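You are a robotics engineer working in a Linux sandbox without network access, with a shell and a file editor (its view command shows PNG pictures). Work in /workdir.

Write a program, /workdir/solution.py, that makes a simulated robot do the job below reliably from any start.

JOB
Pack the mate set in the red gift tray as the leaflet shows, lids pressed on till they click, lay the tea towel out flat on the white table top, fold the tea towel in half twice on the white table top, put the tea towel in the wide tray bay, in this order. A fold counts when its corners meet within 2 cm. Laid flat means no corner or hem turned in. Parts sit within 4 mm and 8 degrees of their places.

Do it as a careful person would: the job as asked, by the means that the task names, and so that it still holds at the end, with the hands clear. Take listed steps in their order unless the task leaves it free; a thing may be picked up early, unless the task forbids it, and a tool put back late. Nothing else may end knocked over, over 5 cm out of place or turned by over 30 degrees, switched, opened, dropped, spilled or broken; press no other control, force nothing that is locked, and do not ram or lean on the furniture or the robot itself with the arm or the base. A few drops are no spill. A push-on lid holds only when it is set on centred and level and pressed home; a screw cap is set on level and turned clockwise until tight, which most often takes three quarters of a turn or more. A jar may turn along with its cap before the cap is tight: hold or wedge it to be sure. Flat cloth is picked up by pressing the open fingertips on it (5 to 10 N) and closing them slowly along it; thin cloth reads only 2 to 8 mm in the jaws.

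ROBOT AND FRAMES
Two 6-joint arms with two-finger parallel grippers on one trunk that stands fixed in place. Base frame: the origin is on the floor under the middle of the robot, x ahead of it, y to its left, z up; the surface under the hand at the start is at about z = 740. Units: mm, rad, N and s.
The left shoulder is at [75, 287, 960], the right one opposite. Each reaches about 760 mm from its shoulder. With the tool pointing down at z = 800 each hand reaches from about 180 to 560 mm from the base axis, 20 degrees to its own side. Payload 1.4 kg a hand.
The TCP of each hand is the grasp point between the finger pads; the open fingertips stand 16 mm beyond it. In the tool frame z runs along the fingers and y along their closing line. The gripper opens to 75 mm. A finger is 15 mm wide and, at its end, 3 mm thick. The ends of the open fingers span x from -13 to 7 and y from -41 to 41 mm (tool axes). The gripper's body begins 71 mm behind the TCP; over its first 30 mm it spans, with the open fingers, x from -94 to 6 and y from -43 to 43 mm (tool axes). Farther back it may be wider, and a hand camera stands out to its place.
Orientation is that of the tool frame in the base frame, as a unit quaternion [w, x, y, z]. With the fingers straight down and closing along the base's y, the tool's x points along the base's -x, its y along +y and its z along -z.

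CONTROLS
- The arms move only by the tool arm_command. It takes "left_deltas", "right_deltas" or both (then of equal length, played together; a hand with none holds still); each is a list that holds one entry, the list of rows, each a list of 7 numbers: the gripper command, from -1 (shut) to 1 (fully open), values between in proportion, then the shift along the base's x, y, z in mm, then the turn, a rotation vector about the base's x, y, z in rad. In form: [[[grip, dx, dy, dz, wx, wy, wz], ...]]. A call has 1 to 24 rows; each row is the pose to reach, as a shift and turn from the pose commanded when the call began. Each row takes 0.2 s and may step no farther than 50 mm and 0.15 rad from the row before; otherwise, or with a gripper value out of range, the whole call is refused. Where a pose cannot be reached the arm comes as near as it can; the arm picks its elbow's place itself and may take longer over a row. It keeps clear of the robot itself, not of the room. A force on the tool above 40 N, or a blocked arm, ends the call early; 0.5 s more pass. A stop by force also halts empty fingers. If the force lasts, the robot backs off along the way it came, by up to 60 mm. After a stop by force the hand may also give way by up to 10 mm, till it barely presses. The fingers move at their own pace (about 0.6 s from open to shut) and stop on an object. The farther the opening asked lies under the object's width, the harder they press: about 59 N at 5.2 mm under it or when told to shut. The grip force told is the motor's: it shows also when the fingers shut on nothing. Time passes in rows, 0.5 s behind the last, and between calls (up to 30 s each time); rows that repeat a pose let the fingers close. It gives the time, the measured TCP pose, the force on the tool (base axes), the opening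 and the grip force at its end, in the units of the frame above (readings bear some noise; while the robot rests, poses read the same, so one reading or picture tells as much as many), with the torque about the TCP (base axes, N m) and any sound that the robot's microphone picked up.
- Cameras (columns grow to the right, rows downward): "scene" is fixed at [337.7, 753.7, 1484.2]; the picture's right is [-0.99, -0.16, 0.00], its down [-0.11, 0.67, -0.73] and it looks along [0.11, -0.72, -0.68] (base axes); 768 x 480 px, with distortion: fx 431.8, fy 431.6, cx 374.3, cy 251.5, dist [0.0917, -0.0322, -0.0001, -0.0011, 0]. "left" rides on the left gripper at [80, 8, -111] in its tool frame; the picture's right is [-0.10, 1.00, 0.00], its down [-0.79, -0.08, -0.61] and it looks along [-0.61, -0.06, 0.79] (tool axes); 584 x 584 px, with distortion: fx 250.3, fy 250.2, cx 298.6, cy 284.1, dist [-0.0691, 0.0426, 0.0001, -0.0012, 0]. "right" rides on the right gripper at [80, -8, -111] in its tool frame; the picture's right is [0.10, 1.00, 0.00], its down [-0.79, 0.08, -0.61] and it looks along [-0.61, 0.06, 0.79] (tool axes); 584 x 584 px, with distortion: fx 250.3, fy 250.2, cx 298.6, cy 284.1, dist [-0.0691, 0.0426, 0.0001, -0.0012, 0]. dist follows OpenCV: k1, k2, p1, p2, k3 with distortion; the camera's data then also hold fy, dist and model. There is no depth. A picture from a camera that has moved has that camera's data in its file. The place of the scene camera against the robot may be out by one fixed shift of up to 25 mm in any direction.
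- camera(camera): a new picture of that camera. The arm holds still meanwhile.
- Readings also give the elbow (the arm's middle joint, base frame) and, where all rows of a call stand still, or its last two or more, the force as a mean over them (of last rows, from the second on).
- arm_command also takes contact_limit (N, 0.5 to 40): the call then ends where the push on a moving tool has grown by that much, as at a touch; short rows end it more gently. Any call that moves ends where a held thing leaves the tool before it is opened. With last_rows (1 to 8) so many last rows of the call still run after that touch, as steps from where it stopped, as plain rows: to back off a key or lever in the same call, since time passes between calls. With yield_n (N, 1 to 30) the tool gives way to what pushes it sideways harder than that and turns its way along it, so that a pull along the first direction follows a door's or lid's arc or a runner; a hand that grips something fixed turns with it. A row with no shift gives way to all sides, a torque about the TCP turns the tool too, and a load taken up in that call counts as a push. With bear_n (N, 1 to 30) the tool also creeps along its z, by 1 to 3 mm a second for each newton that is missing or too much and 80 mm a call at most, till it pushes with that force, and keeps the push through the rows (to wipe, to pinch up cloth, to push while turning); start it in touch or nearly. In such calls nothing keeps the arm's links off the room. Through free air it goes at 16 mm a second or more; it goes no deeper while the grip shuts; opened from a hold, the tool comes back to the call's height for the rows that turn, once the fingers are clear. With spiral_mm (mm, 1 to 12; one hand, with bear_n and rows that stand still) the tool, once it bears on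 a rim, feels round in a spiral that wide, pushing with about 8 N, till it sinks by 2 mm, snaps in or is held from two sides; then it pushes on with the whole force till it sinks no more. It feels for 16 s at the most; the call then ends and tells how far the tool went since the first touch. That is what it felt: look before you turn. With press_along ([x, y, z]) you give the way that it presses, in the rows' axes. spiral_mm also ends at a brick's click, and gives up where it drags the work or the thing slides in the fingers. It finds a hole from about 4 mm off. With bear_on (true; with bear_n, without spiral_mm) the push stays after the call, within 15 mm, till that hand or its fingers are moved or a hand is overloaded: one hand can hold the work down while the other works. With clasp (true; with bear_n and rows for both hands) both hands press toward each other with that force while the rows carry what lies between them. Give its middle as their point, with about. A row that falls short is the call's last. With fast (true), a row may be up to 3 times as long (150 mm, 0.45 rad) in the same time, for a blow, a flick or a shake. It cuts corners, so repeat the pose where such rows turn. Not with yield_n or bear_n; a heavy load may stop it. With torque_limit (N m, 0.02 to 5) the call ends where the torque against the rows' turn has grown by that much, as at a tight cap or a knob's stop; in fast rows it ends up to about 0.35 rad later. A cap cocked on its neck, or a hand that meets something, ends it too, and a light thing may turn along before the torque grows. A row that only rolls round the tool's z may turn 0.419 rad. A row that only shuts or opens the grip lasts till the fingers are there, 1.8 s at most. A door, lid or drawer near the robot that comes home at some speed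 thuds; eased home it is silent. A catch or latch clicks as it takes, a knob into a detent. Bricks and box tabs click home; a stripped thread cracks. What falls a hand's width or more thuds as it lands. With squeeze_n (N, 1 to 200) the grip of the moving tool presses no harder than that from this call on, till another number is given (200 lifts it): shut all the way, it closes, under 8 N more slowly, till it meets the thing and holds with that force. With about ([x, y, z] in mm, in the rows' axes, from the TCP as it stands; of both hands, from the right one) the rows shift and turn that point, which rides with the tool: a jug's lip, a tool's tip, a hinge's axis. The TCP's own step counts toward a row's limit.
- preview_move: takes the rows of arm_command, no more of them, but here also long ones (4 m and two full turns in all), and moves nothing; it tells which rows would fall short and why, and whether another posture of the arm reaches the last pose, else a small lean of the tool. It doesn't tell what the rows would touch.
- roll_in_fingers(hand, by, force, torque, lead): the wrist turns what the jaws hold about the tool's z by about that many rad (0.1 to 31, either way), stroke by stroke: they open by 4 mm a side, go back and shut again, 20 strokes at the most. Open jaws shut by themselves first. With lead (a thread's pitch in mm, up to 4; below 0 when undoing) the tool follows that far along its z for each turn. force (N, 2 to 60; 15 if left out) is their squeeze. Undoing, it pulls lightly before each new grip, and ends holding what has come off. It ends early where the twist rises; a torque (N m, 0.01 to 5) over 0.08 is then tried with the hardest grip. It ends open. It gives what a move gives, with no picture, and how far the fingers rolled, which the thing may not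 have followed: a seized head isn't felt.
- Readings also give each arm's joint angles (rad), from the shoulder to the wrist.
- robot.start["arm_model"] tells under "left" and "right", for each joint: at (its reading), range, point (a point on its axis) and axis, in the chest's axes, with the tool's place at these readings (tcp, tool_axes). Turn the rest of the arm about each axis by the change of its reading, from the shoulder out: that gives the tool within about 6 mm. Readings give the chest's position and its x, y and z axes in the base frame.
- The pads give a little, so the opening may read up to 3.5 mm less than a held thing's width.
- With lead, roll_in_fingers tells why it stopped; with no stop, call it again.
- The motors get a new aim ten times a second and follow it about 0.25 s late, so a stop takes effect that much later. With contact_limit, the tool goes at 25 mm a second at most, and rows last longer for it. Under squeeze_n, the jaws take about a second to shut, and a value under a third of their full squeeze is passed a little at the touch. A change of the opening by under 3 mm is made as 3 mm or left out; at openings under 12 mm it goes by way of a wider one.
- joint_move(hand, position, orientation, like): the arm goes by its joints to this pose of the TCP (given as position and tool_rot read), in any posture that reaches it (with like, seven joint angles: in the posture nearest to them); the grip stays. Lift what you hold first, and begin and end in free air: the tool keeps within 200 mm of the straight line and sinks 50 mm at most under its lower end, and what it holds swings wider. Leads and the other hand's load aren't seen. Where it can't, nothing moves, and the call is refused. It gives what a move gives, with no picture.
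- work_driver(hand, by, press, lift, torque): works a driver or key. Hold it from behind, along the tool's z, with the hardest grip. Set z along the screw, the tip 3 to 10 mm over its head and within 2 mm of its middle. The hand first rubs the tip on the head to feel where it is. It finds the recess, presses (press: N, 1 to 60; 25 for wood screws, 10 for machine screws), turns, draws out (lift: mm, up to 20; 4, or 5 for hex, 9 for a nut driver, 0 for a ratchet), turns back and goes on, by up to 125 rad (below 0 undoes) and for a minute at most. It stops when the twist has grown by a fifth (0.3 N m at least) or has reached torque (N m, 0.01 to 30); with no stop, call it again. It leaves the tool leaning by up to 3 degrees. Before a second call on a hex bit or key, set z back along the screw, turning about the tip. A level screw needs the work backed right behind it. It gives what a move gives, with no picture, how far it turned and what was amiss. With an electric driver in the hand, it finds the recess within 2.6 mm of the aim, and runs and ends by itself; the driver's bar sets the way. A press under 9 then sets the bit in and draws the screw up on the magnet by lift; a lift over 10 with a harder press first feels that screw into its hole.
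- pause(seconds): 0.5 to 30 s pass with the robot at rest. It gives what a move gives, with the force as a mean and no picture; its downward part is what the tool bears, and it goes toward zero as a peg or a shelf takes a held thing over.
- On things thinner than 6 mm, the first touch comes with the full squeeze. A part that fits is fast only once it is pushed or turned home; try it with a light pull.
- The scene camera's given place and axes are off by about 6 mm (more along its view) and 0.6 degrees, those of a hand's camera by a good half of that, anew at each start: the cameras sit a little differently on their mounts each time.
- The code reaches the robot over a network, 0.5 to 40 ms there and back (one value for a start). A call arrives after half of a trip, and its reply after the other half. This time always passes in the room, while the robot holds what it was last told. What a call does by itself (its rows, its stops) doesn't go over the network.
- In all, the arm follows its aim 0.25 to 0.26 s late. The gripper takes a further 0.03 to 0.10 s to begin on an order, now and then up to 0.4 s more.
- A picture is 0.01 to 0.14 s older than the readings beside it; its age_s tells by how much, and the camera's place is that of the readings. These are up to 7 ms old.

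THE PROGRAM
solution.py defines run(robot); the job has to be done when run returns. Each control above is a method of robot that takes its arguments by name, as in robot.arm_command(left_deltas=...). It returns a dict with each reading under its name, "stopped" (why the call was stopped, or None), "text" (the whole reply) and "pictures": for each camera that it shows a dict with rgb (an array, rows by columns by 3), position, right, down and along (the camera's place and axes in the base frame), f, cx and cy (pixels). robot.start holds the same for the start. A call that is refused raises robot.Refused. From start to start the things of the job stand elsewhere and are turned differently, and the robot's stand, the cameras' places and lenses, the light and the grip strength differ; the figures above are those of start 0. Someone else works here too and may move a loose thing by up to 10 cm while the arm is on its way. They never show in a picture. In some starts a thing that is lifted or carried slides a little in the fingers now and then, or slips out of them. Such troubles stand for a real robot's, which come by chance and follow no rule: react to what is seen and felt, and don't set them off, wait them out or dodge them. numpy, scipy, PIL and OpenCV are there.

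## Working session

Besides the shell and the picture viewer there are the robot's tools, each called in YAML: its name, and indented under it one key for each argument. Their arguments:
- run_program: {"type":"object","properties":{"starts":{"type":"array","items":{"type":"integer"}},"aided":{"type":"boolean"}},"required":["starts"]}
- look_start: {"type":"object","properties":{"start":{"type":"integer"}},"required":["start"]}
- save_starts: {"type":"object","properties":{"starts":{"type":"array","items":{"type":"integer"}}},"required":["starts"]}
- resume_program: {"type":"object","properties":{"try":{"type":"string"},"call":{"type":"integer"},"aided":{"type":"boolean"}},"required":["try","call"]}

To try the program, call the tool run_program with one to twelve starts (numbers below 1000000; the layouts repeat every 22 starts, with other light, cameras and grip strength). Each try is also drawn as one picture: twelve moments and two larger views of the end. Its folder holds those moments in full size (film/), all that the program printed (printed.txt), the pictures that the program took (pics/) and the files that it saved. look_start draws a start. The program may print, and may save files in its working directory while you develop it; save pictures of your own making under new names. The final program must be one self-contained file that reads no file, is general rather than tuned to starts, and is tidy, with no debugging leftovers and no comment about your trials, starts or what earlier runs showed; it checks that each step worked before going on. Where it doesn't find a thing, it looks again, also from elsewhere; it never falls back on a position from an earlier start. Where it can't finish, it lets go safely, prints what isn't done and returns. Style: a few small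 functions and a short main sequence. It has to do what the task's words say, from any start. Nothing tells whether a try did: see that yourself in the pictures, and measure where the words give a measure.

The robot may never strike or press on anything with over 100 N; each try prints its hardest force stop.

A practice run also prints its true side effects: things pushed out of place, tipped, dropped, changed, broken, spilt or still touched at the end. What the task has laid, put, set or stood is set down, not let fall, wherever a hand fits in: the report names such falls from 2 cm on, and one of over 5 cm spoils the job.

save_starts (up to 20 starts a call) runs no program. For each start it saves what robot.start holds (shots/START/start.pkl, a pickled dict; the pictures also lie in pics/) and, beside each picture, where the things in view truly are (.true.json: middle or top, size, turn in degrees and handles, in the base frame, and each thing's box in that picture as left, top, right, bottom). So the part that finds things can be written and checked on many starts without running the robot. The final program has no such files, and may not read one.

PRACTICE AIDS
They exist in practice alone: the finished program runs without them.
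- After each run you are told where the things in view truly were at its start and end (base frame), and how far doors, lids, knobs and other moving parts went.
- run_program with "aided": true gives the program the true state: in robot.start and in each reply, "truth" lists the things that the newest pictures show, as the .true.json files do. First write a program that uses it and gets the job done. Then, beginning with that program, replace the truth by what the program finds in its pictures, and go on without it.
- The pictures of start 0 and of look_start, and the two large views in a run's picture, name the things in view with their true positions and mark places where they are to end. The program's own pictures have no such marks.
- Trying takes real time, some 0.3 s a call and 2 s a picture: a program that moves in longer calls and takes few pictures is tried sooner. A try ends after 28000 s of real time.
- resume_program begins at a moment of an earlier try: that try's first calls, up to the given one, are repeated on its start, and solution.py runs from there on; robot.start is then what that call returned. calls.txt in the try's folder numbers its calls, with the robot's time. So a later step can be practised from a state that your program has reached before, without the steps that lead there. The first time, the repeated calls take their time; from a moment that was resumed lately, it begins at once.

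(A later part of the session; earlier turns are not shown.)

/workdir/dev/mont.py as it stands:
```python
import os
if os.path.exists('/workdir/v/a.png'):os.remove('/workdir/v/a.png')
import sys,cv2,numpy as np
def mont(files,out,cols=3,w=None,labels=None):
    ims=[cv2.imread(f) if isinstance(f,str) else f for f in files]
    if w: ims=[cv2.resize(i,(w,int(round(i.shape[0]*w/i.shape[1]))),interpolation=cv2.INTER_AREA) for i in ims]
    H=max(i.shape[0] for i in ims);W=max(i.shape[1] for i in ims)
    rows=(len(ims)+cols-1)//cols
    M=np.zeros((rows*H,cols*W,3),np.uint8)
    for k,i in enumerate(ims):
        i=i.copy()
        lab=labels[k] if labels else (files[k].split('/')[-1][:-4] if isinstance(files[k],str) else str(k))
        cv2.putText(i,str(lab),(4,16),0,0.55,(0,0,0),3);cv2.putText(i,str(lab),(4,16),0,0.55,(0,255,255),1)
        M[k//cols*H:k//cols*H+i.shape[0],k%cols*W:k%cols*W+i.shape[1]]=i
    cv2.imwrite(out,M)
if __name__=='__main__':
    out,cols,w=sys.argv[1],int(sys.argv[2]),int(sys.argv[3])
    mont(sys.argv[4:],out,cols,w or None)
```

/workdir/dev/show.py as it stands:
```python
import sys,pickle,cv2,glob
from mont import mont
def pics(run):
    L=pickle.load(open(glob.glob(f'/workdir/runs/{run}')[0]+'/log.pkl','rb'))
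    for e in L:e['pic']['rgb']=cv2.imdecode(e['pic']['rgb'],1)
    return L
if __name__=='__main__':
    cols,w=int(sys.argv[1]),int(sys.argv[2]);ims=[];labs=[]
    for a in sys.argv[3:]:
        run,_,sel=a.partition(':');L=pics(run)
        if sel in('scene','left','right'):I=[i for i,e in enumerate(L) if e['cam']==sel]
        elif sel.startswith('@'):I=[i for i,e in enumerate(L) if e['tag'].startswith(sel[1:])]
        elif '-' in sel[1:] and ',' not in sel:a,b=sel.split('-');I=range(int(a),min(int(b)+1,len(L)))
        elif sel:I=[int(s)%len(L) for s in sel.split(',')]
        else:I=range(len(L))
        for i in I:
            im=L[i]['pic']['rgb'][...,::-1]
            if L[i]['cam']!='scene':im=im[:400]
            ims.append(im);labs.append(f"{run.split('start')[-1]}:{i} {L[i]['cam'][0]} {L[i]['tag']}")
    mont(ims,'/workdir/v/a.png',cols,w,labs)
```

run_program:
  starts: [1,5,8,11,26,32,39,50,56,60,66,72]
  aided: true

```text
start 1: the program ran to its end; ended at 245 s after 161 calls; force stops 0; side effects: none; picture: runs/047_start1/film.png
truly, at the start (base frame, mm): green yerba tin middle [655.0, -244.0, 787.0], turned -5.0 degrees; pink sugar tin middle [600.0, -325.0, 789.0], turned -90.0 degrees; orange coffee tin middle [634.0, -424.0, 789.0], turned -105.0 degrees; wooden mate cup middle [594.0, -520.0, 785.0], turned 111.0 degrees; steel drinking straw middle [517.0, -459.0, 770.0], turned -90.0 degrees; green tin lid middle [518.0, -165.0, 754.0], turned -90.0 degrees; pink tin lid middle [518.0, -245.0, 754.0], turned -90.0 degrees; orange tin lid middle [518.0, -325.0, 754.0], turned -90.0 degrees; tea towel middle [335.0, 210.0, 766.0], its own corners [[324.0, 186.0, 741.0], [463.0, 234.0, 741.0], [404.0, 150.0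, 759.0], [213.0, 160.0, 741.0]], 16% lying open; white table top top [520.0, -40.0, 740.0], turned -90.0 degrees; wide tray bay top [310.0, -251.0, 745.0], turned -90.0 degrees; red gift tray middle [310.0, -340.0, 757.0], turned -90.0 degrees; mate set board middle [560.0, -340.0, 758.0], turned -90.0 degrees
truly, at the end (base frame, mm): green yerba tin middle [655.0, -244.0, 787.0], turned -5.0 degrees; pink sugar tin middle [600.0, -325.0, 789.0], turned -90.0 degrees; orange coffee tin middle [634.0, -424.0, 789.0], turned -105.0 degrees; wooden mate cup middle [594.0, -520.0, 785.0], turned 111.0 degrees; steel drinking straw middle [517.0, -460.0, 770.0], turned -90.0 degrees; green tin lid middle [518.0, -165.0, 754.0], turned -90.0 degrees; pink tin lid middle [518.0, -245.0, 754.0], turned -90.0 degrees; orange tin lid middle [518.0, -325.0, 754.0], turned -90.0 degrees; tea towel middle [494.0, 108.0, 751.0], its own corners [[577.0, 354.0, 741.0], [533.0, -93.0, 741.0], [506.0, -73.0, 768.0], [249.0, 225.0, 741.0]], 57% lying open; white table top top [520.0, -40.0, 740.0], turned -90.0 degrees; wide tray bay top [310.0, -251.0, 745.0], turned -90.0 degrees; red gift tray middle [310.0, -340.0, 757.0], turned -90.0 degrees; mate set board middle [560.0, -340.0, 758.0], turned -90.0 degrees
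~~~~~~^^^
  File "solution.py", line 1065, in spread
    raise Trouble("the towel does not lie flat")
<run_path>.Trouble: the towel does not lie flat

start 5: the program ran to its end; ended at 315 s after 190 calls; force stops 0; side effects: none; picture: runs/047_start5/film.png
truly, at the start (base frame, mm): green yerba tin middle [632.0, -253.0, 789.0], turned -157.0 degrees; pink sugar tin middle [595.0, -361.0, 789.0], turned -1.0 degrees; orange coffee tin middle [600.0, -169.0, 789.0], turned -90.0 degrees; wooden mate cup middle [570.0, -456.0, 785.0], turned -109.0 degrees; steel drinking straw middle [516.0, -464.0, 770.0], turned -90.0 degrees; green tin lid middle [518.0, -169.0, 754.0], turned -90.0 degrees; pink tin lid middle [517.0, -249.0, 754.0], turned -90.0 degrees; orange tin lid middle [517.0, -329.0, 754.0], turned -90.0 degrees; tea towel middle [332.0, 164.0, 763.0], its own corners [[307.0, 150.0, 741.0], [471.0, 162.0, 741.0], [387.0, 92.0, 770.0], [204.0, 137.0, 741.0]], 18% lying open; white table top top [520.0, -40.0, 740.0], turned -90.0 degrees; wide tray bay top [310.0, -251.0, 745.0], turned -90.0 degrees; red gift tray middle [310.0, -340.0, 757.0], turned -90.0 degrees; mate set board middle [559.0, -344.0, 758.0], turned -90.0 degrees
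truly, at the end (base frame, mm): green yerba tin middle [632.0, -253.0, 789.0], turned -157.0 degrees; pink sugar tin middle [595.0, -361.0, 789.0], turned -1.0 degrees; orange coffee tin middle [600.0, -169.0, 789.0], turned -90.0 degrees; wooden mate cup middle [570.0, -456.0, 785.0], turned -109.0 degrees; steel drinking straw middle [516.0, -464.0, 770.0], turned -90.0 degrees; green tin lid middle [518.0, -169.0, 754.0], turned -90.0 degrees; pink tin lid middle [517.0, -249.0, 754.0], turned -90.0 degrees; orange tin lid middle [517.0, -329.0, 754.0], turned -90.0 degrees; tea towel middle [368.0, 411.0, 734.0], its own corners [[465.0, 582.0, 658.0], [465.0, 187.0, 742.0], [430.0, 181.0, 744.0], [439.0, 579.0, 657.0]], 45% lying open; white table top top [520.0, -40.0, 740.0], turned -90.0 degrees; wide tray bay top [310.0, -251.0, 745.0], turned -90.0 degrees; red gift tray middle [310.0, -340.0, 757.0], turned -90.0 degrees; mate set board middle [559.0, -344.0, 758.0], turned -90.0 degrees; yellow t-shirt middle [783.0, 429.0, 772.0], its own corners (two of the hem, then the upper outer ends) [[704.0, 425.0, 741.0], [776.0, 433.0, 741.0], [832.0, 331.0, 741.0], [728.0, 506.0, 741.0]], the middle of its top edge [867.0, 407.0, 745.0], 21% lying open
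ion.py", line 1210, in second_fold
    raise Trouble("the towel's end could not be gripped")
<run_path>.Trouble: the towel's end could not be gripped

start 8: the program ran to its end; ended at 325 s after 207 calls; force stops 6, the hardest at 43 N; side effects: none; picture: runs/047_start8/film.png
truly, at the start (base frame, mm): green yerba tin middle [600.0, -295.0, 789.0], turned -90.0 degrees; pink sugar tin middle [652.0, -375.0, 787.0], turned 88.0 degrees; orange coffee tin middle [633.0, -177.0, 789.0], turned 21.0 degrees; wooden mate cup middle [585.0, -514.0, 785.0], turned 179.0 degrees; steel drinking straw middle [517.0, -509.0, 770.0], turned -90.0 degrees; green tin lid middle [511.0, -178.0, 754.0], turned 0.0 degrees; pink tin lid middle [518.0, -295.0, 754.0], turned -90.0 degrees; orange tin lid middle [518.0, -375.0, 754.0], turned -90.0 degrees; tea towel middle [377.0, 111.0, 766.0], its own corners [[368.0, 85.0, 741.0], [513.0, 118.0, 741.0], [435.0, 43.0, 762.0], [239.0, 62.0, 741.0]], 17% lying open; white table top top [520.0, -90.0, 740.0], turned -90.0 degrees; wide tray bay top [310.0, -301.0, 745.0], turned -90.0 degrees; red gift tray middle [310.0, -390.0, 757.0], turned -90.0 degrees; mate set board middle [560.0, -390.0, 758.0], turned -90.0 degrees
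truly, at the end (base frame, mm): green yerba tin middle [600.0, -295.0, 789.0], turned -90.0 degrees; pink sugar tin middle [652.0, -375.0, 787.0], turned 88.0 degrees; orange coffee tin middle [633.0, -177.0, 789.0], turned 21.0 degrees; wooden mate cup middle [585.0, -514.0, 785.0], turned 179.0 degrees; steel drinking straw middle [517.0, -509.0, 770.0], turned -90.0 degrees; green tin lid middle [511.0, -178.0, 754.0], turned 0.0 degrees; pink tin lid middle [521.0, -298.0, 754.0], turned -92.0 degrees; orange tin lid middle [518.0, -375.0, 754.0], turned -90.0 degrees; tea towel middle [366.0, -190.0, 774.0], its own corners [[313.0, -168.0, 741.0], [326.0, -337.0, 746.0], [277.0, -129.0, 741.0], [493.0, -262.0, 759.0]], 22% lying open; white table top top [520.0, -90.0, 740.0], turned -90.0 degrees; wide tray bay top [308.0, -301.0, 745.0], turned -90.0 degrees; red gift tray middle [308.0, -390.0, 757.0], turned -90.0 degrees; mate set board middle [560.0, -390.0, 758.0], turned -90.0 degrees
~~~~~~^^^
  File "solution.py", line 1065, in spread
    raise Trouble("the towel does not lie flat")
<run_path>.Trouble: the towel does not lie flat

start 11: the program ran to its end; ended at 354 s after 204 calls; force stops 0; side effects: none; picture: runs/047_start11/film.png
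truly, at the start (base frame, mm): green yerba tin middle [595.0, -453.0, 789.0], turned -136.0 degrees; pink sugar tin middle [600.0, -275.0, 789.0], turned -90.0 degrees; orange coffee tin middle [618.0, -90.0, 789.0], turned 9.0 degrees; wooden mate cup middle [600.0, -365.0, 785.0], turned -90.0 degrees; steel drinking straw middle [517.0, -409.0, 770.0], turned -90.0 degrees; green tin lid middle [518.0, -115.0, 754.0], turned -90.0 degrees; pink tin lid middle [548.0, -199.0, 754.0], turned 1.0 degrees; orange tin lid middle [637.0, -188.0, 754.0], turned 23.0 degrees; tea towel middle [351.0, 199.0, 766.0], its own corners [[323.0, 185.0, 741.0], [486.0, 197.0, 741.0], [399.0, 121.0, 755.0], [180.0, 215.0, 741.0]], 19% lying open; white table top top [520.0, 10.0, 740.0], turned -90.0 degrees; wide tray bay top [310.0, -201.0, 745.0], turned -90.0 degrees; red gift tray middle [310.0, -290.0, 757.0], turned -90.0 degrees; mate set board middle [560.0, -290.0, 758.0], turned -90.0 degrees
truly, at the end (base frame, mm): green yerba tin middle [595.0, -453.0, 789.0], turned -136.0 degrees; pink sugar tin middle [600.0, -275.0, 789.0], turned -90.0 degrees; orange coffee tin middle [618.0, -90.0, 789.0], turned 9.0 degrees; wooden mate cup middle [600.0, -365.0, 785.0], turned -90.0 degrees; steel drinking straw middle [517.0, -409.0, 770.0], turned -90.0 degrees; green tin lid middle [518.0, -115.0, 754.0], turned -90.0 degrees; pink tin lid middle [548.0, -199.0, 754.0], turned 1.0 degrees; orange tin lid middle [637.0, -188.0, 754.0], turned 23.0 degrees; tea towel middle [383.0, 192.0, 743.0], its own corners [[557.0, -44.0, 741.0], [512.0, 404.0, 741.0], [201.0, 378.0, 741.0], [203.0, -27.0, 741.0]], 87% lying open; white table top top [520.0, 10.0, 740.0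], turned -90.0 degrees; wide tray bay top [310.0, -201.0, 745.0], turned -90.0 degrees; red gift tray middle [310.0, -290.0, 757.0], turned -90.0 degrees; mate set board middle [560.0, -290.0, 758.0], turned -90.0 degrees
~~~~~~^^^
  File "solution.py", line 1065, in spread
    raise Trouble("the towel does not lie flat")
<run_path>.Trouble: the towel does not lie flat

start 26: the program ran to its end; ended at 263 s after 170 calls; force stops 0; side effects: none; picture: runs/047_start26/film.png
truly, at the start (base frame, mm): green yerba tin middle [592.0, -232.0, 789.0], turned -15.0 degrees; pink sugar tin middle [567.0, -465.0, 789.0], turned 86.0 degrees; orange coffee tin middle [628.0, -91.0, 789.0], turned 49.0 degrees; wooden mate cup middle [636.0, -323.0, 785.0], turned -68.0 degrees; steel drinking straw middle [515.0, -419.0, 770.0], turned -90.0 degrees; green tin lid middle [516.0, -125.0, 754.0], turned -90.0 degrees; pink tin lid middle [516.0, -205.0, 754.0], turned -90.0 degrees; orange tin lid middle [516.0, -285.0, 754.0], turned -90.0 degrees; tea towel middle [365.0, 202.0, 764.0], its own corners [[334.0, 200.0, 741.0], [498.0, 203.0, 741.0], [412.0, 131.0, 741.0], [206.0, 194.0, 741.0]], 19% lying open; white table top top [520.0, 10.0, 740.0], turned -90.0 degrees; wide tray bay top [310.0, -201.0, 745.0], turned -90.0 degrees; red gift tray middle [310.0, -290.0, 757.0], turned -90.0 degrees; mate set board middle [558.0, -300.0, 758.0], turned -90.0 degrees; mate set leaflet middle [697.0, 200.0, 873.0], turned -76.0 degrees
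truly, at the end (base frame, mm): green yerba tin middle [592.0, -232.0, 789.0], turned -15.0 degrees; pink sugar tin middle [567.0, -465.0, 789.0], turned 86.0 degrees; orange coffee tin middle [628.0, -91.0, 789.0], turned 49.0 degrees; wooden mate cup middle [636.0, -323.0, 785.0], turned -68.0 degrees; steel drinking straw middle [515.0, -419.0, 770.0], turned -90.0 degrees; green tin lid middle [516.0, -125.0, 754.0], turned -90.0 degrees; pink tin lid middle [516.0, -205.0, 754.0], turned -90.0 degrees; orange tin lid middle [516.0, -285.0, 754.0], turned -90.0 degrees; tea towel middle [364.0, 461.0, 734.0], its own corners [[457.0, 620.0, 656.0], [468.0, 241.0, 743.0], [430.0, 230.0, 741.0], [434.0, 619.0, 656.0]], 46% lying open; white table top top [520.0, 10.0, 740.0], turned -90.0 degrees; wide tray bay top [310.0, -201.0, 745.0], turned -90.0 degrees; red gift tray middle [310.0, -290.0, 757.0], turned -90.0 degrees; mate set board middle [558.0, -300.0, 758.0], turned -90.0 degrees; yellow t-shirt middle [783.0, 480.0, 772.0], its own corners (two of the hem, then the upper outer ends) [[704.0, 475.0, 741.0], [776.0, 483.0, 741.0], [832.0, 381.0, 741.0], [728.0, 557.0, 741.0]], the middle of its top edge [867.0, 457.0, 745.0], 20% lying open
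ion.py", line 1210, in second_fold
    raise Trouble("the towel's end could not be gripped")
<run_path>.Trouble: the towel's end could not be gripped

start 32: the program ran to its end; ended at 340 s after 205 calls; force stops 0; side effects: none; picture: runs/047_start32/film.png
truly, at the start (base frame, mm): green yerba tin middle [600.0, -295.0, 789.0], turned -90.0 degrees; pink sugar tin middle [632.0, -442.0, 789.0], turned 76.0 degrees; orange coffee tin middle [624.0, -193.0, 789.0], turned 11.0 degrees; wooden mate cup middle [653.0, -540.0, 783.0], turned -80.0 degrees; steel drinking straw middle [517.0, -509.0, 770.0], turned -90.0 degrees; green tin lid middle [518.0, -215.0, 754.0], turned -90.0 degrees; pink tin lid middle [518.0, -295.0, 754.0], turned -90.0 degrees; orange tin lid middle [518.0, -375.0, 754.0], turned -90.0 degrees; tea towel middle [400.0, 82.0, 764.0], its own corners [[393.0, 62.0, 741.0], [519.0, 151.0, 741.0], [489.0, 43.0, 741.0], [286.0, 1.0, 741.0]], 18% lying open; white table top top [520.0, -90.0, 740.0], turned -90.0 degrees; wide tray bay top [310.0, -301.0, 745.0], turned -90.0 degrees; red gift tray middle [310.0, -390.0, 757.0], turned -90.0 degrees; mate set board middle [560.0, -390.0, 758.0], turned -90.0 degrees; mate set leaflet middle [693.0, 92.0, 873.0], turned -104.0 degrees
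truly, at the end (base frame, mm): green yerba tin middle [600.0, -295.0, 789.0], turned -90.0 degrees; pink sugar tin middle [632.0, -442.0, 789.0], turned 76.0 degrees; orange coffee tin middle [624.0, -193.0, 789.0], turned 11.0 degrees; wooden mate cup middle [653.0, -540.0, 783.0], turned -80.0 degrees; steel drinking straw middle [517.0, -509.0, 770.0], turned -90.0 degrees; green tin lid middle [518.0, -215.0, 754.0], turned -90.0 degrees; pink tin lid middle [518.0, -295.0, 754.0], turned -90.0 degrees; orange tin lid middle [518.0, -375.0, 754.0], turned -90.0 degrees; tea towel middle [374.0, 182.0, 746.0], its own corners [[460.0, 57.0, 748.0], [464.0, 67.0, 745.0], [418.0, 61.0, 741.0], [442.0, 70.0, 748.0]], 28% lying open; white table top top [520.0, -90.0, 740.0], turned -90.0 degrees; wide tray bay top [310.0, -301.0, 745.0], turned -90.0 degrees; red gift tray middle [310.0, -390.0, 757.0], turned -90.0 degrees; mate set leaflet middle [697.0, 91.0, 873.0], turned -103.0 degrees; mate set board middle [560.0, -390.0, 758.0], turned -90.0 degrees

start 39: the program ran to its end; ended at 372 s after 226 calls; force stops 0; side effects: none; picture: runs/047_start39/film.png
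truly, at the start (base frame, mm): green yerba tin middle [600.0, -295.0, 789.0], turned -90.0 degrees; pink sugar tin middle [600.0, -375.0, 789.0], turned -90.0 degrees; orange coffee tin middle [637.0, -181.0, 789.0], turned 86.0 degrees; wooden mate cup middle [632.0, -545.0, 785.0], turned 55.0 degrees; steel drinking straw middle [517.0, -509.0, 770.0], turned -90.0 degrees; green tin lid middle [518.0, -215.0, 754.0], turned -90.0 degrees; pink tin lid middle [518.0, -295.0, 754.0], turned -90.0 degrees; orange tin lid middle [518.0, -375.0, 754.0], turned -90.0 degrees; tea towel middle [343.0, 123.0, 765.0], its own corners [[323.0, 103.0, 741.0], [481.0, 156.0, 741.0], [406.0, 61.0, 746.0], [201.0, 79.0, 741.0]], 18% lying open; white table top top [520.0, -90.0, 740.0], turned -90.0 degrees; wide tray bay top [310.0, -301.0, 745.0], turned -90.0 degrees; red gift tray middle [310.0, -390.0, 757.0], turned -90.0 degrees; mate set board middle [560.0, -390.0, 758.0], turned -90.0 degrees
truly, at the end (base frame, mm): green yerba tin middle [600.0, -295.0, 789.0], turned -90.0 degrees; pink sugar tin middle [600.0, -375.0, 789.0], turned -90.0 degrees; orange coffee tin middle [637.0, -181.0, 789.0], turned 86.0 degrees; wooden mate cup middle [632.0, -545.0, 785.0], turned 55.0 degrees; steel drinking straw middle [517.0, -509.0, 770.0], turned -90.0 degrees; green tin lid middle [518.0, -215.0, 754.0], turned -90.0 degrees; pink tin lid middle [518.0, -295.0, 754.0], turned -90.0 degrees; orange tin lid middle [518.0, -375.0, 754.0], turned -90.0 degrees; tea towel middle [368.0, 191.0, 746.0], its own corners [[445.0, 13.0, 759.0], [465.0, 98.0, 745.0], [389.0, 83.0, 741.0], [517.0, 258.0, 743.0]], 35% lying open; white table top top [520.0, -90.0, 740.0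], turned -90.0 degrees; wide tray bay top [310.0, -301.0, 745.0], turned -90.0 degrees; red gift tray middle [310.0, -390.0, 757.0], turned -90.0 degrees; mate set board middle [560.0, -390.0, 758.0], turned -90.0 degrees; mate set leaflet middle [780.0, 10.0, 873.0], turned -90.0 degrees

start 50: the program ran to its end; ended at 368 s after 218 calls; force stops 0; side effects: none; picture: runs/047_start50/film.png
truly, at the start (base frame, mm): green yerba tin middle [600.0, -245.0, 789.0], turned -90.0 degrees; pink sugar tin middle [632.0, -364.0, 789.0], turned 147.0 degrees; orange coffee tin middle [600.0, -165.0, 789.0], turned -90.0 degrees; wooden mate cup middle [637.0, -480.0, 785.0], turned -118.0 degrees; steel drinking straw middle [518.0, -459.0, 770.0], turned -90.0 degrees; green tin lid middle [518.0, -165.0, 754.0], turned -90.0 degrees; pink tin lid middle [518.0, -245.0, 754.0], turned -90.0 degrees; orange tin lid middle [518.0, -325.0, 754.0], turned -90.0 degrees; tea towel middle [408.0, 182.0, 765.0], its own corners [[392.0, 166.0, 741.0], [545.0, 198.0, 741.0], [468.0, 118.0, 756.0], [273.0, 133.0, 741.0]], 18% lying open; white table top top [520.0, -40.0, 740.0], turned -90.0 degrees; wide tray bay top [310.0, -251.0, 745.0], turned -90.0 degrees; red gift tray middle [310.0, -340.0, 757.0], turned -90.0 degrees; mate set board middle [560.0, -340.0, 758.0], turned -90.0 degrees; mate set leaflet middle [736.0, 158.0, 873.0], turned -106.0 degrees
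truly, at the end (base frame, mm): green yerba tin middle [600.0, -245.0, 789.0], turned -90.0 degrees; pink sugar tin middle [632.0, -364.0, 789.0], turned 147.0 degrees; orange coffee tin middle [600.0, -165.0, 789.0], turned -90.0 degrees; wooden mate cup middle [637.0, -480.0, 785.0], turned -118.0 degrees; steel drinking straw middle [518.0, -459.0, 770.0], turned -90.0 degrees; green tin lid middle [518.0, -165.0, 754.0], turned -90.0 degrees; pink tin lid middle [518.0, -245.0, 754.0], turned -90.0 degrees; orange tin lid middle [518.0, -325.0, 754.0], turned -90.0 degrees; tea towel middle [369.0, 272.0, 745.0], its own corners [[442.0, 128.0, 747.0], [454.0, 128.0, 744.0], [426.0, 130.0, 741.0], [484.0, 341.0, 742.0]], 33% lying open; white table top top [520.0, -40.0, 740.0], turned -90.0 degrees; wide tray bay top [310.0, -251.0, 745.0], turned -90.0 degrees; red gift tray middle [310.0, -340.0, 757.0], turned -90.0 degrees; mate set leaflet middle [736.0, 158.0, 873.0], turned -106.0 degrees; mate set board middle [560.0, -340.0, 758.0], turned -90.0 degrees

start 56: the program ran to its end; ended at 273 s after 170 calls; force stops 0; side effects: none; picture: runs/047_start56/film.png
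truly, at the start (base frame, mm): green yerba tin middle [600.0, -295.0, 789.0], turned -90.0 degrees; pink sugar tin middle [600.0, -375.0, 789.0], turned -90.0 degrees; orange coffee tin middle [600.0, -215.0, 789.0], turned -90.0 degrees; wooden mate cup middle [656.0, -499.0, 783.0], turned -96.0 degrees; steel drinking straw middle [517.0, -509.0, 770.0], turned -90.0 degrees; green tin lid middle [516.0, -169.0, 753.0], turned 18.0 degrees; pink tin lid middle [518.0, -295.0, 754.0], turned -90.0 degrees; orange tin lid middle [518.0, -375.0, 754.0], turned -90.0 degrees; tea towel middle [409.0, 132.0, 764.0], its own corners [[399.0, 112.0, 741.0], [532.0, 190.0, 741.0], [489.0, 76.0, 741.0], [299.0, 53.0, 741.0]], 18% lying open; white table top top [520.0, -90.0, 740.0], turned -90.0 degrees; wide tray bay top [310.0, -301.0, 745.0], turned -90.0 degrees; red gift tray middle [310.0, -390.0, 757.0], turned -90.0 degrees; mate set board middle [560.0, -390.0, 758.0], turned -90.0 degrees
truly, at the end (base frame, mm): green yerba tin middle [600.0, -295.0, 789.0], turned -90.0 degrees; pink sugar tin middle [600.0, -375.0, 789.0], turned -90.0 degrees; orange coffee tin middle [600.0, -215.0, 789.0], turned -90.0 degrees; wooden mate cup middle [656.0, -499.0, 783.0], turned -96.0 degrees; steel drinking straw middle [517.0, -509.0, 770.0], turned -90.0 degrees; green tin lid middle [516.0, -169.0, 753.0], turned 18.0 degrees; pink tin lid middle [518.0, -295.0, 754.0], turned -90.0 degrees; orange tin lid middle [518.0, -375.0, 754.0], turned -90.0 degrees; tea towel middle [361.0, 180.0, 746.0], its own corners [[441.0, 53.0, 743.0], [453.0, 59.0, 742.0], [405.0, 59.0, 741.0], [397.0, 62.0, 749.0]], 28% lying open; white table top top [520.0, -90.0, 740.0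], turned -90.0 degrees; wide tray bay top [310.0, -301.0, 745.0], turned -90.0 degrees; red gift tray middle [310.0, -390.0, 757.0], turned -90.0 degrees; mate set board middle [560.0, -390.0, 758.0], turned -90.0 degrees; mate set leaflet middle [771.0, -19.0, 873.0], turned -89.0 degrees

start 60: the program ran to its end; ended at 394 s after 238 calls; force stops 0; side effects: none; picture: runs/047_start60/film.png
truly, at the start (base frame, mm): green yerba tin middle [609.0, -250.0, 789.0], turned -163.0 degrees; pink sugar tin middle [600.0, -375.0, 789.0], turned -90.0 degrees; orange coffee tin middle [621.0, -161.0, 787.0], turned -3.0 degrees; wooden mate cup middle [583.0, -549.0, 785.0], turned 60.0 degrees; steel drinking straw middle [517.0, -510.0, 770.0], turned -90.0 degrees; green tin lid middle [541.0, -169.0, 753.0], turned -95.0 degrees; pink tin lid middle [518.0, -295.0, 754.0], turned -90.0 degrees; orange tin lid middle [594.0, -463.0, 754.0], turned -94.0 degrees; tea towel middle [387.0, 150.0, 763.0], its own corners [[362.0, 140.0, 741.0], [528.0, 122.0, 741.0], [423.0, 69.0, 741.0], [240.0, 147.0, 741.0]], 18% lying open; white table top top [520.0, -90.0, 740.0], turned -90.0 degrees; wide tray bay top [310.0, -301.0, 745.0], turned -90.0 degrees; red gift tray middle [310.0, -390.0, 757.0], turned -90.0 degrees; mate set leaflet middle [703.0, 101.0, 873.0], turned -88.0 degrees; mate set board middle [560.0, -390.0, 758.0], turned -90.0 degrees
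truly, at the end (base frame, mm): green yerba tin middle [609.0, -250.0, 789.0], turned -163.0 degrees; pink sugar tin middle [600.0, -375.0, 789.0], turned -90.0 degrees; orange coffee tin middle [621.0, -161.0, 787.0], turned -3.0 degrees; wooden mate cup middle [583.0, -549.0, 785.0], turned 60.0 degrees; steel drinking straw middle [517.0, -510.0, 770.0], turned -90.0 degrees; green tin lid middle [541.0, -169.0, 753.0], turned -95.0 degrees; pink tin lid middle [518.0, -295.0, 754.0], turned -90.0 degrees; orange tin lid middle [594.0, -463.0, 754.0], turned -94.0 degrees; tea towel middle [368.0, 212.0, 746.0], its own corners [[453.0, 115.0, 754.0], [460.0, 74.0, 741.0], [439.0, 77.0, 741.0], [407.0, 117.0, 753.0]], 29% lying open; white table top top [520.0, -90.0, 740.0], turned -90.0 degrees; wide tray bay top [310.0, -301.0, 745.0], turned -90.0 degrees; red gift tray middle [310.0, -390.0, 757.0], turned -90.0 degrees; mate set leaflet middle [703.0, 101.0, 873.0], turned -88.0 degrees; mate set board middle [560.0, -390.0, 758.0], turned -90.0 degrees; yellow t-shirt middle [783.0, 380.0, 772.0], its own corners (two of the hem, then the upper outer ends) [[704.0, 375.0, 741.0], [776.0, 383.0, 741.0], [832.0, 281.0, 741.0], [728.0, 456.0, 741.0]], the middle of its top edge [867.0, 357.0, 745.0], 21% lying open

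start 66: the program ran to its end; ended at 308 s after 186 calls; force stops 0; side effects: none; picture: runs/047_start66/film.png
truly, at the start (base frame, mm): green yerba tin middle [650.0, -295.0, 789.0], turned -90.0 degrees; pink sugar tin middle [650.0, -375.0, 789.0], turned -90.0 degrees; orange coffee tin middle [650.0, -215.0, 789.0], turned -90.0 degrees; wooden mate cup middle [675.0, -500.0, 785.0], turned 43.0 degrees; steel drinking straw middle [568.0, -509.0, 770.0], turned -90.0 degrees; green tin lid middle [568.0, -215.0, 754.0], turned -90.0 degrees; pink tin lid middle [568.0, -295.0, 754.0], turned -90.0 degrees; orange tin lid middle [568.0, -375.0, 754.0], turned -90.0 degrees; tea towel middle [382.0, 142.0, 766.0], its own corners [[357.0, 121.0, 741.0], [512.0, 184.0, 741.0], [450.0, 94.0, 749.0], [258.0, 61.0, 741.0]], 17% lying open; white table top top [570.0, -90.0, 740.0], turned -90.0 degrees; wide tray bay top [360.0, -301.0, 745.0], turned -90.0 degrees; red gift tray middle [360.0, -390.0, 757.0], turned -90.0 degrees; mate set board middle [610.0, -390.0, 758.0], turned -90.0 degrees
truly, at the end (base frame, mm): green yerba tin middle [650.0, -295.0, 789.0], turned -90.0 degrees; pink sugar tin middle [650.0, -375.0, 789.0], turned -90.0 degrees; orange coffee tin middle [650.0, -215.0, 789.0], turned -90.0 degrees; wooden mate cup middle [675.0, -500.0, 785.0], turned 43.0 degrees; steel drinking straw middle [568.0, -509.0, 770.0], turned -90.0 degrees; green tin lid middle [568.0, -215.0, 754.0], turned -90.0 degrees; pink tin lid middle [568.0, -295.0, 754.0], turned -90.0 degrees; orange tin lid middle [568.0, -375.0, 754.0], turned -90.0 degrees; tea towel middle [364.0, 226.0, 746.0], its own corners [[418.0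, 116.0, 752.0], [445.0, 86.0, 742.0], [422.0, 87.0, 741.0], [499.0, 320.0, 741.0]], 34% lying open; white table top top [570.0, -90.0, 740.0], turned -90.0 degrees; wide tray bay top [360.0, -301.0, 745.0], turned -90.0 degrees; red gift tray middle [360.0, -390.0, 757.0], turned -90.0 degrees; mate set board middle [610.0, -390.0, 758.0], turned -90.0 degrees

start 72: the program ran to its end; ended at 399 s after 215 calls; force stops 0; side effects: none; picture: runs/047_start72/film.png
truly, at the start (base frame, mm): green yerba tin middle [600.0, -245.0, 789.0], turned -90.0 degrees; pink sugar tin middle [632.0, -364.0, 789.0], turned 147.0 degrees; orange coffee tin middle [600.0, -165.0, 789.0], turned -90.0 degrees; wooden mate cup middle [637.0, -480.0, 785.0], turned -118.0 degrees; steel drinking straw middle [518.0, -459.0, 770.0], turned -90.0 degrees; green tin lid middle [518.0, -165.0, 754.0], turned -90.0 degrees; pink tin lid middle [518.0, -245.0, 754.0], turned -90.0 degrees; orange tin lid middle [518.0, -325.0, 754.0], turned -90.0 degrees; tea towel middle [408.0, 182.0, 765.0], its own corners [[392.0, 166.0, 741.0], [545.0, 198.0, 741.0], [468.0, 118.0, 756.0], [273.0, 133.0, 741.0]], 18% lying open; white table top top [520.0, -40.0, 740.0], turned -90.0 degrees; wide tray bay top [310.0, -251.0, 745.0], turned -90.0 degrees; red gift tray middle [310.0, -340.0, 757.0], turned -90.0 degrees; mate set board middle [560.0, -340.0, 758.0], turned -90.0 degrees; mate set leaflet middle [736.0, 158.0, 873.0], turned -106.0 degrees
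truly, at the end (base frame, mm): green yerba tin middle [600.0, -245.0, 789.0], turned -90.0 degrees; pink sugar tin middle [632.0, -364.0, 789.0], turned 147.0 degrees; orange coffee tin middle [600.0, -165.0, 789.0], turned -90.0 degrees; wooden mate cup middle [637.0, -480.0, 785.0], turned -118.0 degrees; steel drinking straw middle [518.0, -459.0, 770.0], turned -90.0 degrees; green tin lid middle [518.0, -165.0, 754.0], turned -90.0 degrees; pink tin lid middle [518.0, -245.0, 754.0], turned -90.0 degrees; orange tin lid middle [518.0, -325.0, 754.0], turned -90.0 degrees; tea towel middle [366.0, 416.0, 734.0], its own corners [[470.0, 576.0, 660.0], [463.0, 186.0, 743.0], [435.0, 188.0, 741.0], [407.0, 575.0, 654.0]], 46% lying open; white table top top [520.0, -40.0, 740.0], turned -90.0 degrees; wide tray bay top [310.0, -252.0, 745.0], turned -90.0 degrees; red gift tray middle [310.0, -341.0, 757.0], turned -90.0 degrees; mate set board middle [560.0, -340.0, 758.0], turned -90.0 degrees; yellow t-shirt middle [783.0, 430.0, 772.0], its own corners (two of the hem, then the upper outer ends) [[704.0, 425.0, 741.0], [776.0, 434.0, 741.0], [833.0, 332.0, 744.0], [728.0, 507.0, 741.0]], the middle of its top edge [867.0, 407.0, 745.0], 21% lying open
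ion.py", line 1210, in second_fold
    raise Trouble("the towel's end could not be gripped")
<run_path>.Trouble: the towel's end could not be gripped
```

```bash
cd /workdir/runs; for r in 047_*; do echo "== $r"; grep "^RESULT\|^FLAT\|Error\|Trouble" $r/log.txt | grep -v "RESULT end\|RESULT hang\|RESULT back\|RESULT top\|RESULT low" | cut -c1-130 | sed 's/RESULT //'; done
```

```text
== 047_start1
    raise Trouble("the towel does not lie flat")
<run_path>.Trouble: the towel does not lie flat
== 047_start11
    raise Trouble("the towel does not lie flat")
<run_path>.Trouble: the towel does not lie flat
== 047_start26
FLAT 1 True
frames [(0, 20), (0, 15)]
laid 380 03:[12,-34,0] 12:[29,31,0] 32:[8,471,0] max 471
smooth 03:[17,5,0] 12:[33,5,1] 32:[5,476,0] max 482
fold1 done 03:[20,9,0] 12:[38,11,3] 32:[6,476,0] max 486 756.0
fold1 done 03:[20,9,0] 12:[38,11,3] 32:[6,476,0] max 486 756.0
edge 706.0 0.0 way 191 03:[20,9,0] 12:[38,11,3] 32:[6,476,0] max 486
edge 706.0 6.0 way 5 03:[19,3,-7] 12:[38,11,2] 32:[2,400,-74] max 412
edge 706.0 5.0 way 5 03:[19,4,-7] 12:[38,11,2] 32:[2,399,-74] max 412
edge 706.0 5.0 way 1 03:[22,6,-3] 12:[38,11,2] 32:[-1,388,-84] max 404
held 0.0 35 34
    raise Trouble("the towel's end could not be gripped")
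<run_path>.Trouble: the towel's end could not be gripped
== 047_start32
FLAT 2 True
frames [(0, 24), (0, 15)]
laid 393 03:[11,-13,16] 12:[39,37,-8] 32:[50,461,-11] max 464
smooth 03:[20,5,0] 12:[42,9,5] 32:[41,474,-3] max 483
fold1 done 03:[19,4,0] 12:[42,8,5] 32:[43,475,-3] max 483 759.0
fold1 done 03:[19,4,0] 12:[42,8,5] 32:[43,475,-3] max 483 759.0
edge 702.0 0.0 way 122 03:[19,4,0] 12:[42,8,5] 32:[43,475,-3] max 483
edge 702.0 -14.0 way 1 03:[17,1,-8] 12:[43,9,5] 32:[41,473,-5] max 478
held 2.2 35 13
laid2 03:[18,-13,-3] 12:[43,8,8] 32:[26,28,30] max 54
fold2 done 03:[18,-13,0] 12:[46,6,4] 32:[24,9,7] max 47 774.0
== 047_start39
FLAT 2 True
frames [(0, 12), (0, 16)]
laid 398 03:[51,-31,1] 12:[47,12,0] 32:[14,473,0] max 473
smooth 03:[52,5,0] 12:[61,17,0] 32:[15,474,0] max 484
fold1 done 03:[57,11,0] 12:[72,13,5] 32:[18,474,0] max 491 757.0
fold1 done 03:[57,11,0] 12:[72,13,5] 32:[18,474,0] max 491 757.0
edge 704.0 0.0 way 146 03:[57,11,0] 12:[72,13,5] 32:[18,474,0] max 491
edge 704.0 -7.0 way -24 03:[55,-3,-11] 12:[73,14,5] 32:[15,453,-31] max 457
edge 704.0 -1.0 way -14 03:[52,-6,-17] 12:[73,14,5] 32:[18,455,-16] max 456
edge 704.0 -1.0 way -14 03:[52,-6,-18] 12:[73,14,5] 32:[19,455,-15] max 456
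held 2.5 35 13
laid2 03:[-68,-205,30] 12:[75,15,4] 32:[128,175,2] max 218
fold2 done 03:[-72,-245,16] 12:[76,15,4] 32:[128,175,2] max 256 777.0
== 047_start5
FLAT 1 True
frames [(0, 8), (0, 16)]
laid 379 03:[19,-25,7] 12:[31,30,-5] 32:[14,464,-5] max 464
smooth 03:[24,5,0] 12:[34,9,-2] 32:[15,472,-2] max 479
fold1 done 03:[23,7,0] 12:[36,5,-2] 32:[16,473,-3] max 482 756.0
fold1 done 03:[23,7,0] 12:[36,5,-2] 32:[16,473,-3] max 482 756.0
edge 707.0 0.0 way 191 03:[23,7,0] 12:[36,5,-2] 32:[16,473,-3] max 482
edge 707.0 0.0 way 9 03:[22,9,-6] 12:[36,6,-2] 32:[9,405,-74] max 423
edge 707.0 3.0 way 2 03:[22,4,-6] 12:[35,6,-2] 32:[10,401,-80] max 415
held 0.0 35 22
    raise Trouble("the towel's end could not be gripped")
<run_path>.Trouble: the towel's end could not be gripped
== 047_start50
FLAT 2 True
frames [(0, 24), (0, 15)]
laid 394 03:[71,-33,24] 12:[21,23,0] 32:[-31,466,0] max 467
smooth 03:[82,-8,0] 12:[20,-6,2] 32:[-34,473,0] max 482
fold1 done 03:[80,-6,0] 12:[26,-4,2] 32:[-27,475,0] max 482 761.0
fold1 done 03:[80,-6,0] 12:[26,-4,2] 32:[-27,475,0] max 482 761.0
edge 706.0 0.0 way 152 03:[80,-6,0] 12:[26,-4,2] 32:[-27,475,0] max 482
edge 706.0 -4.0 way -10 03:[78,-1,8] 12:[25,-3,2] 32:[-27,454,-29] max 461
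edge 706.0 -4.0 way -10 03:[77,-3,6] 12:[25,-3,2] 32:[-28,456,-25] max 463
edge 706.0 -6.0 way -9 03:[77,-4,5] 12:[25,-3,2] 32:[-28,457,-23] max 464
held 1.7 35 25
laid2 03:[-53,-210,5] 12:[25,-3,2] 32:[58,211,1] max 219
fold2 done 03:[-42,-213,5] 12:[28,-2,3] 32:[58,211,1] max 219 777.0
== 047_start56
FLAT 1 False
frames [(0, 24), (0, 15)]
laid 413 03:[37,-10,2] 12:[46,28,0] 32:[27,469,0] max 470
smooth 03:[44,-4,1] 12:[44,-6,0] 32:[27,469,0] max 475
fold1 done 03:[45,-3,1] 12:[47,2,0] 32:[27,469,0] max 472 759.0
fold1 done 03:[45,-3,1] 12:[47,2,0] 32:[27,469,0] max 472 759.0
edge 702.0 0.0 way 139 03:[45,-3,1] 12:[47,2,0] 32:[27,469,0] max 472
edge 702.0 -15.0 way 3 03:[45,-3,1] 12:[47,1,0] 32:[23,474,-3] max 476
held 2.4 35 10
laid2 03:[39,-24,-16] 12:[48,0,1] 32:[-3,23,33] max 64
fold2 done 03:[44,-9,-6] 12:[48,0,1] 32:[-8,3,8] max 57 781.0
== 047_start60
FLAT 2 False
frames [(0, 19), (0, 15)]
laid 395 03:[34,-41,16] 12:[18,14,0] 32:[-13,469,0] max 469
smooth 03:[49,-37,0] 12:[20,1,0] 32:[-10,476,0] max 476
fold1 done 03:[51,-30,0] 12:[22,-1,0] 32:[-7,472,0] max 474 758.0
fold1 done 03:[51,-30,0] 12:[22,-1,0] 32:[-7,472,0] max 474 758.0
edge 703.0 0.0 way 154 03:[51,-30,0] 12:[22,-1,0] 32:[-7,472,0] max 474
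edge 703.0 4.0 way 16 03:[53,-21,2] 12:[21,-2,1] 32:[-5,479,-2] max 482
edge 703.0 -15.0 way 1 03:[52,-19,5] 12:[22,-2,1] 32:[-7,476,-11] max 479
held 2.4 35 16
laid2 03:[42,-20,-22] 12:[21,-3,1] 32:[-26,70,45] max 97
fold2 done 03:[46,-2,1] 12:[21,-3,0] 32:[-32,40,12] max 69 775.0
== 047_start66
FLAT 1 True
frames [(0, 24), (0, 11)]
laid 375 03:[39,-45,-9] 12:[20,27,0] 32:[-13,469,9] max 469
smooth 03:[45,-5,0] 12:[22,-2,0] 32:[-13,477,0] max 480
fold1 done 03:[44,-3,0] 12:[23,-1,0] 32:[-10,478,0] max 480 755.0
fold1 done 03:[44,-3,0] 12:[23,-1,0] 32:[-10,478,0] max 480 755.0
edge 703.0 0.0 way 187 03:[44,-3,0] 12:[23,-1,0] 32:[-10,478,0] max 480
edge 703.0 -7.0 way -23 03:[42,-4,2] 12:[23,-1,0] 32:[-11,450,-38] max 454
edge 703.0 2.0 way -14 03:[40,-3,0] 12:[23,-1,0] 32:[-10,451,-29] max 454
edge 703.0 1.0 way -14 03:[40,-3,0] 12:[23,-1,0] 32:[-8,451,-29] max 454
held 2.2 35 10
laid2 03:[-62,-205,12] 12:[23,-2,4] 32:[77,233,0] max 245
fold2 done 03:[-81,-204,11] 12:[23,-1,1] 32:[77,233,0] max 245 773.0
== 047_start72
FLAT 2 True
frames [(0, 24), (0, 16)]
laid 377 03:[59,-56,-2] 12:[17,19,0] 32:[-22,472,2] max 473
smooth 03:[64,-11,0] 12:[22,-10,3] 32:[-20,477,0] max 489
fold1 done 03:[63,-7,0] 12:[28,-3,2] 32:[-15,477,0] max 482 758.0
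fold1 done 03:[63,-7,0] 12:[28,-3,2] 32:[-15,477,0] max 482 758.0
edge 707.0 0.0 way 180 03:[63,-7,0] 12:[28,-3,2] 32:[-15,477,0] max 482
edge 707.0 4.0 way 6 03:[66,4,7] 12:[28,-2,2] 32:[-28,392,-83] max 407
edge 707.0 4.0 way 0 03:[64,0,5] 12:[28,-2,2] 32:[-29,388,-87] max 404
held 0.0 35 25
    raise Trouble("the towel's end could not be gripped")
<run_path>.Trouble: the towel's end could not be gripped
== 047_start8
    raise Trouble("the towel does not lie flat")
<run_path>.Trouble: the towel does not lie flat
```

```bash
cd /workdir/runs; for r in 047_*; do echo "== $r"; grep "^STATE\|RESULT hang\|RESULT back" $r/log.txt | sed 's/RESULT //; s/array//g; s/\.0\b//g; s/  */ /g' | cut -c1-150; done; cd ../dev; python3 show.py 4 480 047_start39:@fold1 047_start50:@fold1 047_start66:@fold1 047_start72:@fold1
```

```text
== 047_start1
STATE 0 (([-318., -494., -235., -246., -321., -274.]), ([741., 741., 759., 741.]), 0.16, 825) []
STATE 1 (([ -79., -165., -28., -274., -99., -6.]), ([741., 741., 742., 741.]), 0.53, 780) ['near']
STATE 2 (([ -16., -149., 3., -315., -155., -71.]), ([741., 741., 768., 741.]), 0.57, 821) ['near', 'far']
STATE 3 (([ -16., -149., 3., -315., -155., -71.]), ([741., 741., 768., 741.]), 0.57, 821) ['near', 'far', 'near']
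== 047_start11
STATE 0 (([-302., -482., -203., -233., -275., -227.]), ([741., 741., 755., 741.]), 0.19, 820) []
STATE 1 (([-376., -264., -56., -29., -211., -145.]), ([741., 763., 762., 742.]), 0.5, 784) ['near']
STATE 2 (([-304., -263., -172., -113., -369., -23.]), ([741., 784., 742., 743.]), 0.34, 784) ['near', 'far']
STATE 3 (([-15., -29., 5., -37., -51., -60.]), ([741., 741., 741., 741.]), 0.87, 765) ['near', 'far', 'near']
== 047_start26
STATE 0 (([-301., -477., -221., -237., -289., -250.]), ([741., 741., 741., 741.]), 0.19, 819) []
STATE 1 (([ 8., -8., 4., -13., 14., 6.]), ([741., 741., 742., 743.]), 0.98, 757) ['near']
hang [[511, 455], [514, 68], [467, 30], [477, 491]]
back [[314, 454, 898], [323, 63, 896], [426, 23, 741], [434, 490, 741]]
== 047_start32
STATE 0 (([-311., -484., -226., -237., -304., -258.]), ([741., 741., 741., 741.]), 0.18, 818) []
STATE 1 (([ 1., -49., -1., -90., -28., -25.]), ([741., 741., 741., 742.]), 0.93, 762) ['near']
STATE 2 (([ 3., 4., -3., -16., -17., -5.]), ([741., 758., 741., 743.]), 0.97, 758) ['near', 'far']
hang [[507, 367], [508, -41], [477, -52], [508, 401]]
back [[326, 367, 920], [315, -41, 904], [409, -83, 752], [457, 373, 741]]
== 047_start39
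STATE 0 (([-298., -488., -225., -228., -291., -259.]), ([741., 741., 746., 741.]), 0.18, 823) []
STATE 1 (([ 4., -10., -34., 5., 1., 7.]), ([741., 741., 741., 741.]), 0.97, 758) ['near']
STATE 2 (([ 8., 4., -11., 0., 1., 6.]), ([741., 741., 741., 741.]), 0.98, 755) ['near', 'near']
hang [[500, 372], [486, -49], [443, -56], [451, 411]]
back [[310, 371, 904], [299, -49, 899], [383, -67, 741], [397, 405, 743]]
== 047_start5
STATE 0 (([-301., -483., -245., -240., -313., -277.]), ([741., 741., 770., 741.]), 0.18, 816) []
STATE 1 (([ 10., -5., -5., -17., 1., 1.]), ([741., 741., 741., 741.]), 0.96, 757) ['near']
hang [[502, 413], [514, 16], [472, -9], [503, 444]]
back [[320, 411, 915], [325, 11, 903], [422, -26, 745], [436, 436, 741]]
== 047_start50
STATE 0 (([-309., -492., -226., -238., -302., -269.]), ([741., 741., 756., 741.]), 0.18, 819) []
STATE 1 (([ 7., 4., -22., 4., -21., -14.]), ([741., 742., 743., 741.]), 0.98, 761) ['near']
STATE 2 (([ 11., 14., -11., 1., -12., -1.]), ([741., 743., 741., 742.]), 0.97, 753) ['near', 'far']
hang [[492, 419], [497, 12], [456, 1], [463, 458]]
back [[316, 412, 933], [310, 4, 903], [422, -19, 741], [389, 444, 741]]
== 047_start56
STATE 0 (([-311., -484., -233., -227., -311., -274.]), ([741., 741., 741., 741.]), 0.18, 817) []
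STATE 1 (([ 7., 5., 0., -4., 2., 4.]), ([741., 741., 741., 741.]), 0.96, 753) ['near']
hang [[489, 384], [503, -30], [456, -49], [482, 413]]
back [[307, 383, 917], [316, -34, 903], [401, -73, 741], [416, 392, 748]]
== 047_start60
STATE 0 (([-298., -488., -227., -231., -292., -266.]), ([741., 741., 741., 741.]), 0.18, 815) []
STATE 1 (([ -8., -28., -75., 6., -14., 10.]), ([741., 741., 741., 742.]), 0.91, 777) ['near']
STATE 2 (([-14., 1., 0., 6., 1., 12.]), ([751., 742., 741., 744.]), 0.95, 761) ['near', 'far']
hang [[508, 376], [522, -31], [470, -42], [496, 425]]
back [[324, 369, 922], [333, -38, 902], [445, -62, 741], [434, 404, 741]]
== 047_start66
STATE 0 (([-298., -485., -233., -240., -299., -270.]), ([741., 741., 749., 741.]), 0.17, 822) []
STATE 1 (([ 5., 6., -17., 2., -4., 8.]), ([741., 741., 741., 741.]), 0.98, 753) ['near']
hang [[493, 354], [500, -35], [444, -62], [460, 402]]
back [[313, 352, 907], [304, -39, 896], [420, -72, 741], [406, 397, 751]]
== 047_start72
STATE 0 (([-309., -492., -226., -238., -302., -269.]), ([741., 741., 756., 741.]), 0.18, 819) []
STATE 1 (([ -1., -168., -17., -198., -4., -19.]), ([741., 743., 741., 741.]), 0.8, 764) ['near']
STATE 2 (([ 9., 7., -8., 0., -2., 2.]), ([741., 743., 741., 741.]), 0.97, 752) ['near', 'far']
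hang [[513, 407], [498, 17], [446, 2], [491, 448]]
back [[329, 399, 912], [310, 8, 901], [424, -15, 743], [403, 456, 742]]
== 047_start8
STATE 0 (([-316., -502., -218., -241., -302., -268.]), ([741., 741., 762., 741.]), 0.17, 824) []
STATE 1 (([-394., -293., -87., -76., -255., -102.]), ([741., 780., 759., 741.]), 0.41, 780) ['near']
STATE 2 (([-365., -372., -140., -109., -279., -117.]), ([741., 763., 754., 762.]), 0.36, 805) ['near', 'far']
STATE 3 (([-296., -528., -146., -135., -398., -211.]), ([741., 746., 741., 759.]), 0.22, 821) ['near', 'far', 'near']
```

View /workdir/v/a.png

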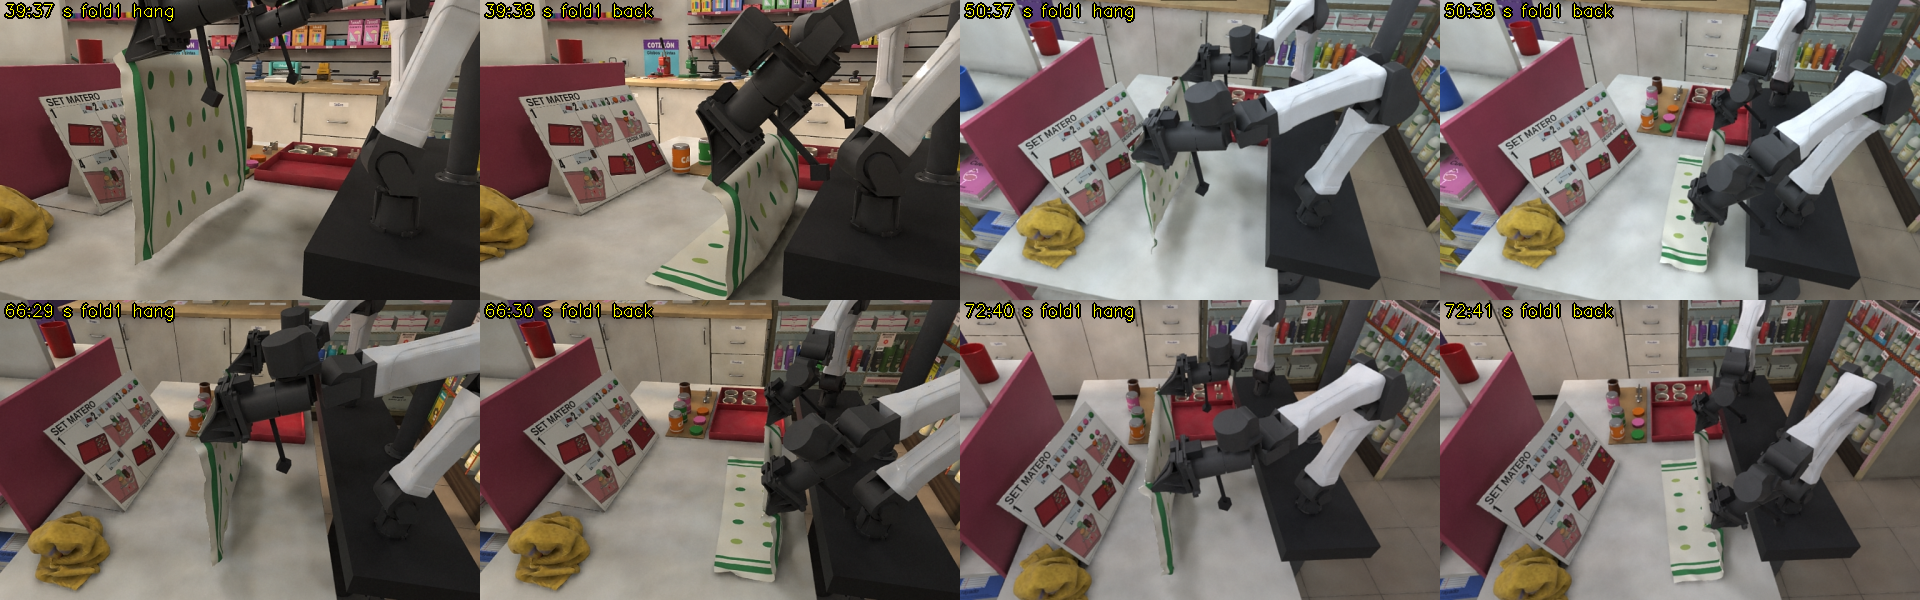

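```bash
cd /workdir/dev; python3 show.py 6 320 "047_start26:@T fold1" "047_start5:@T fold1" "047_start32:@T fold1" 
```

```text
(no output)
```

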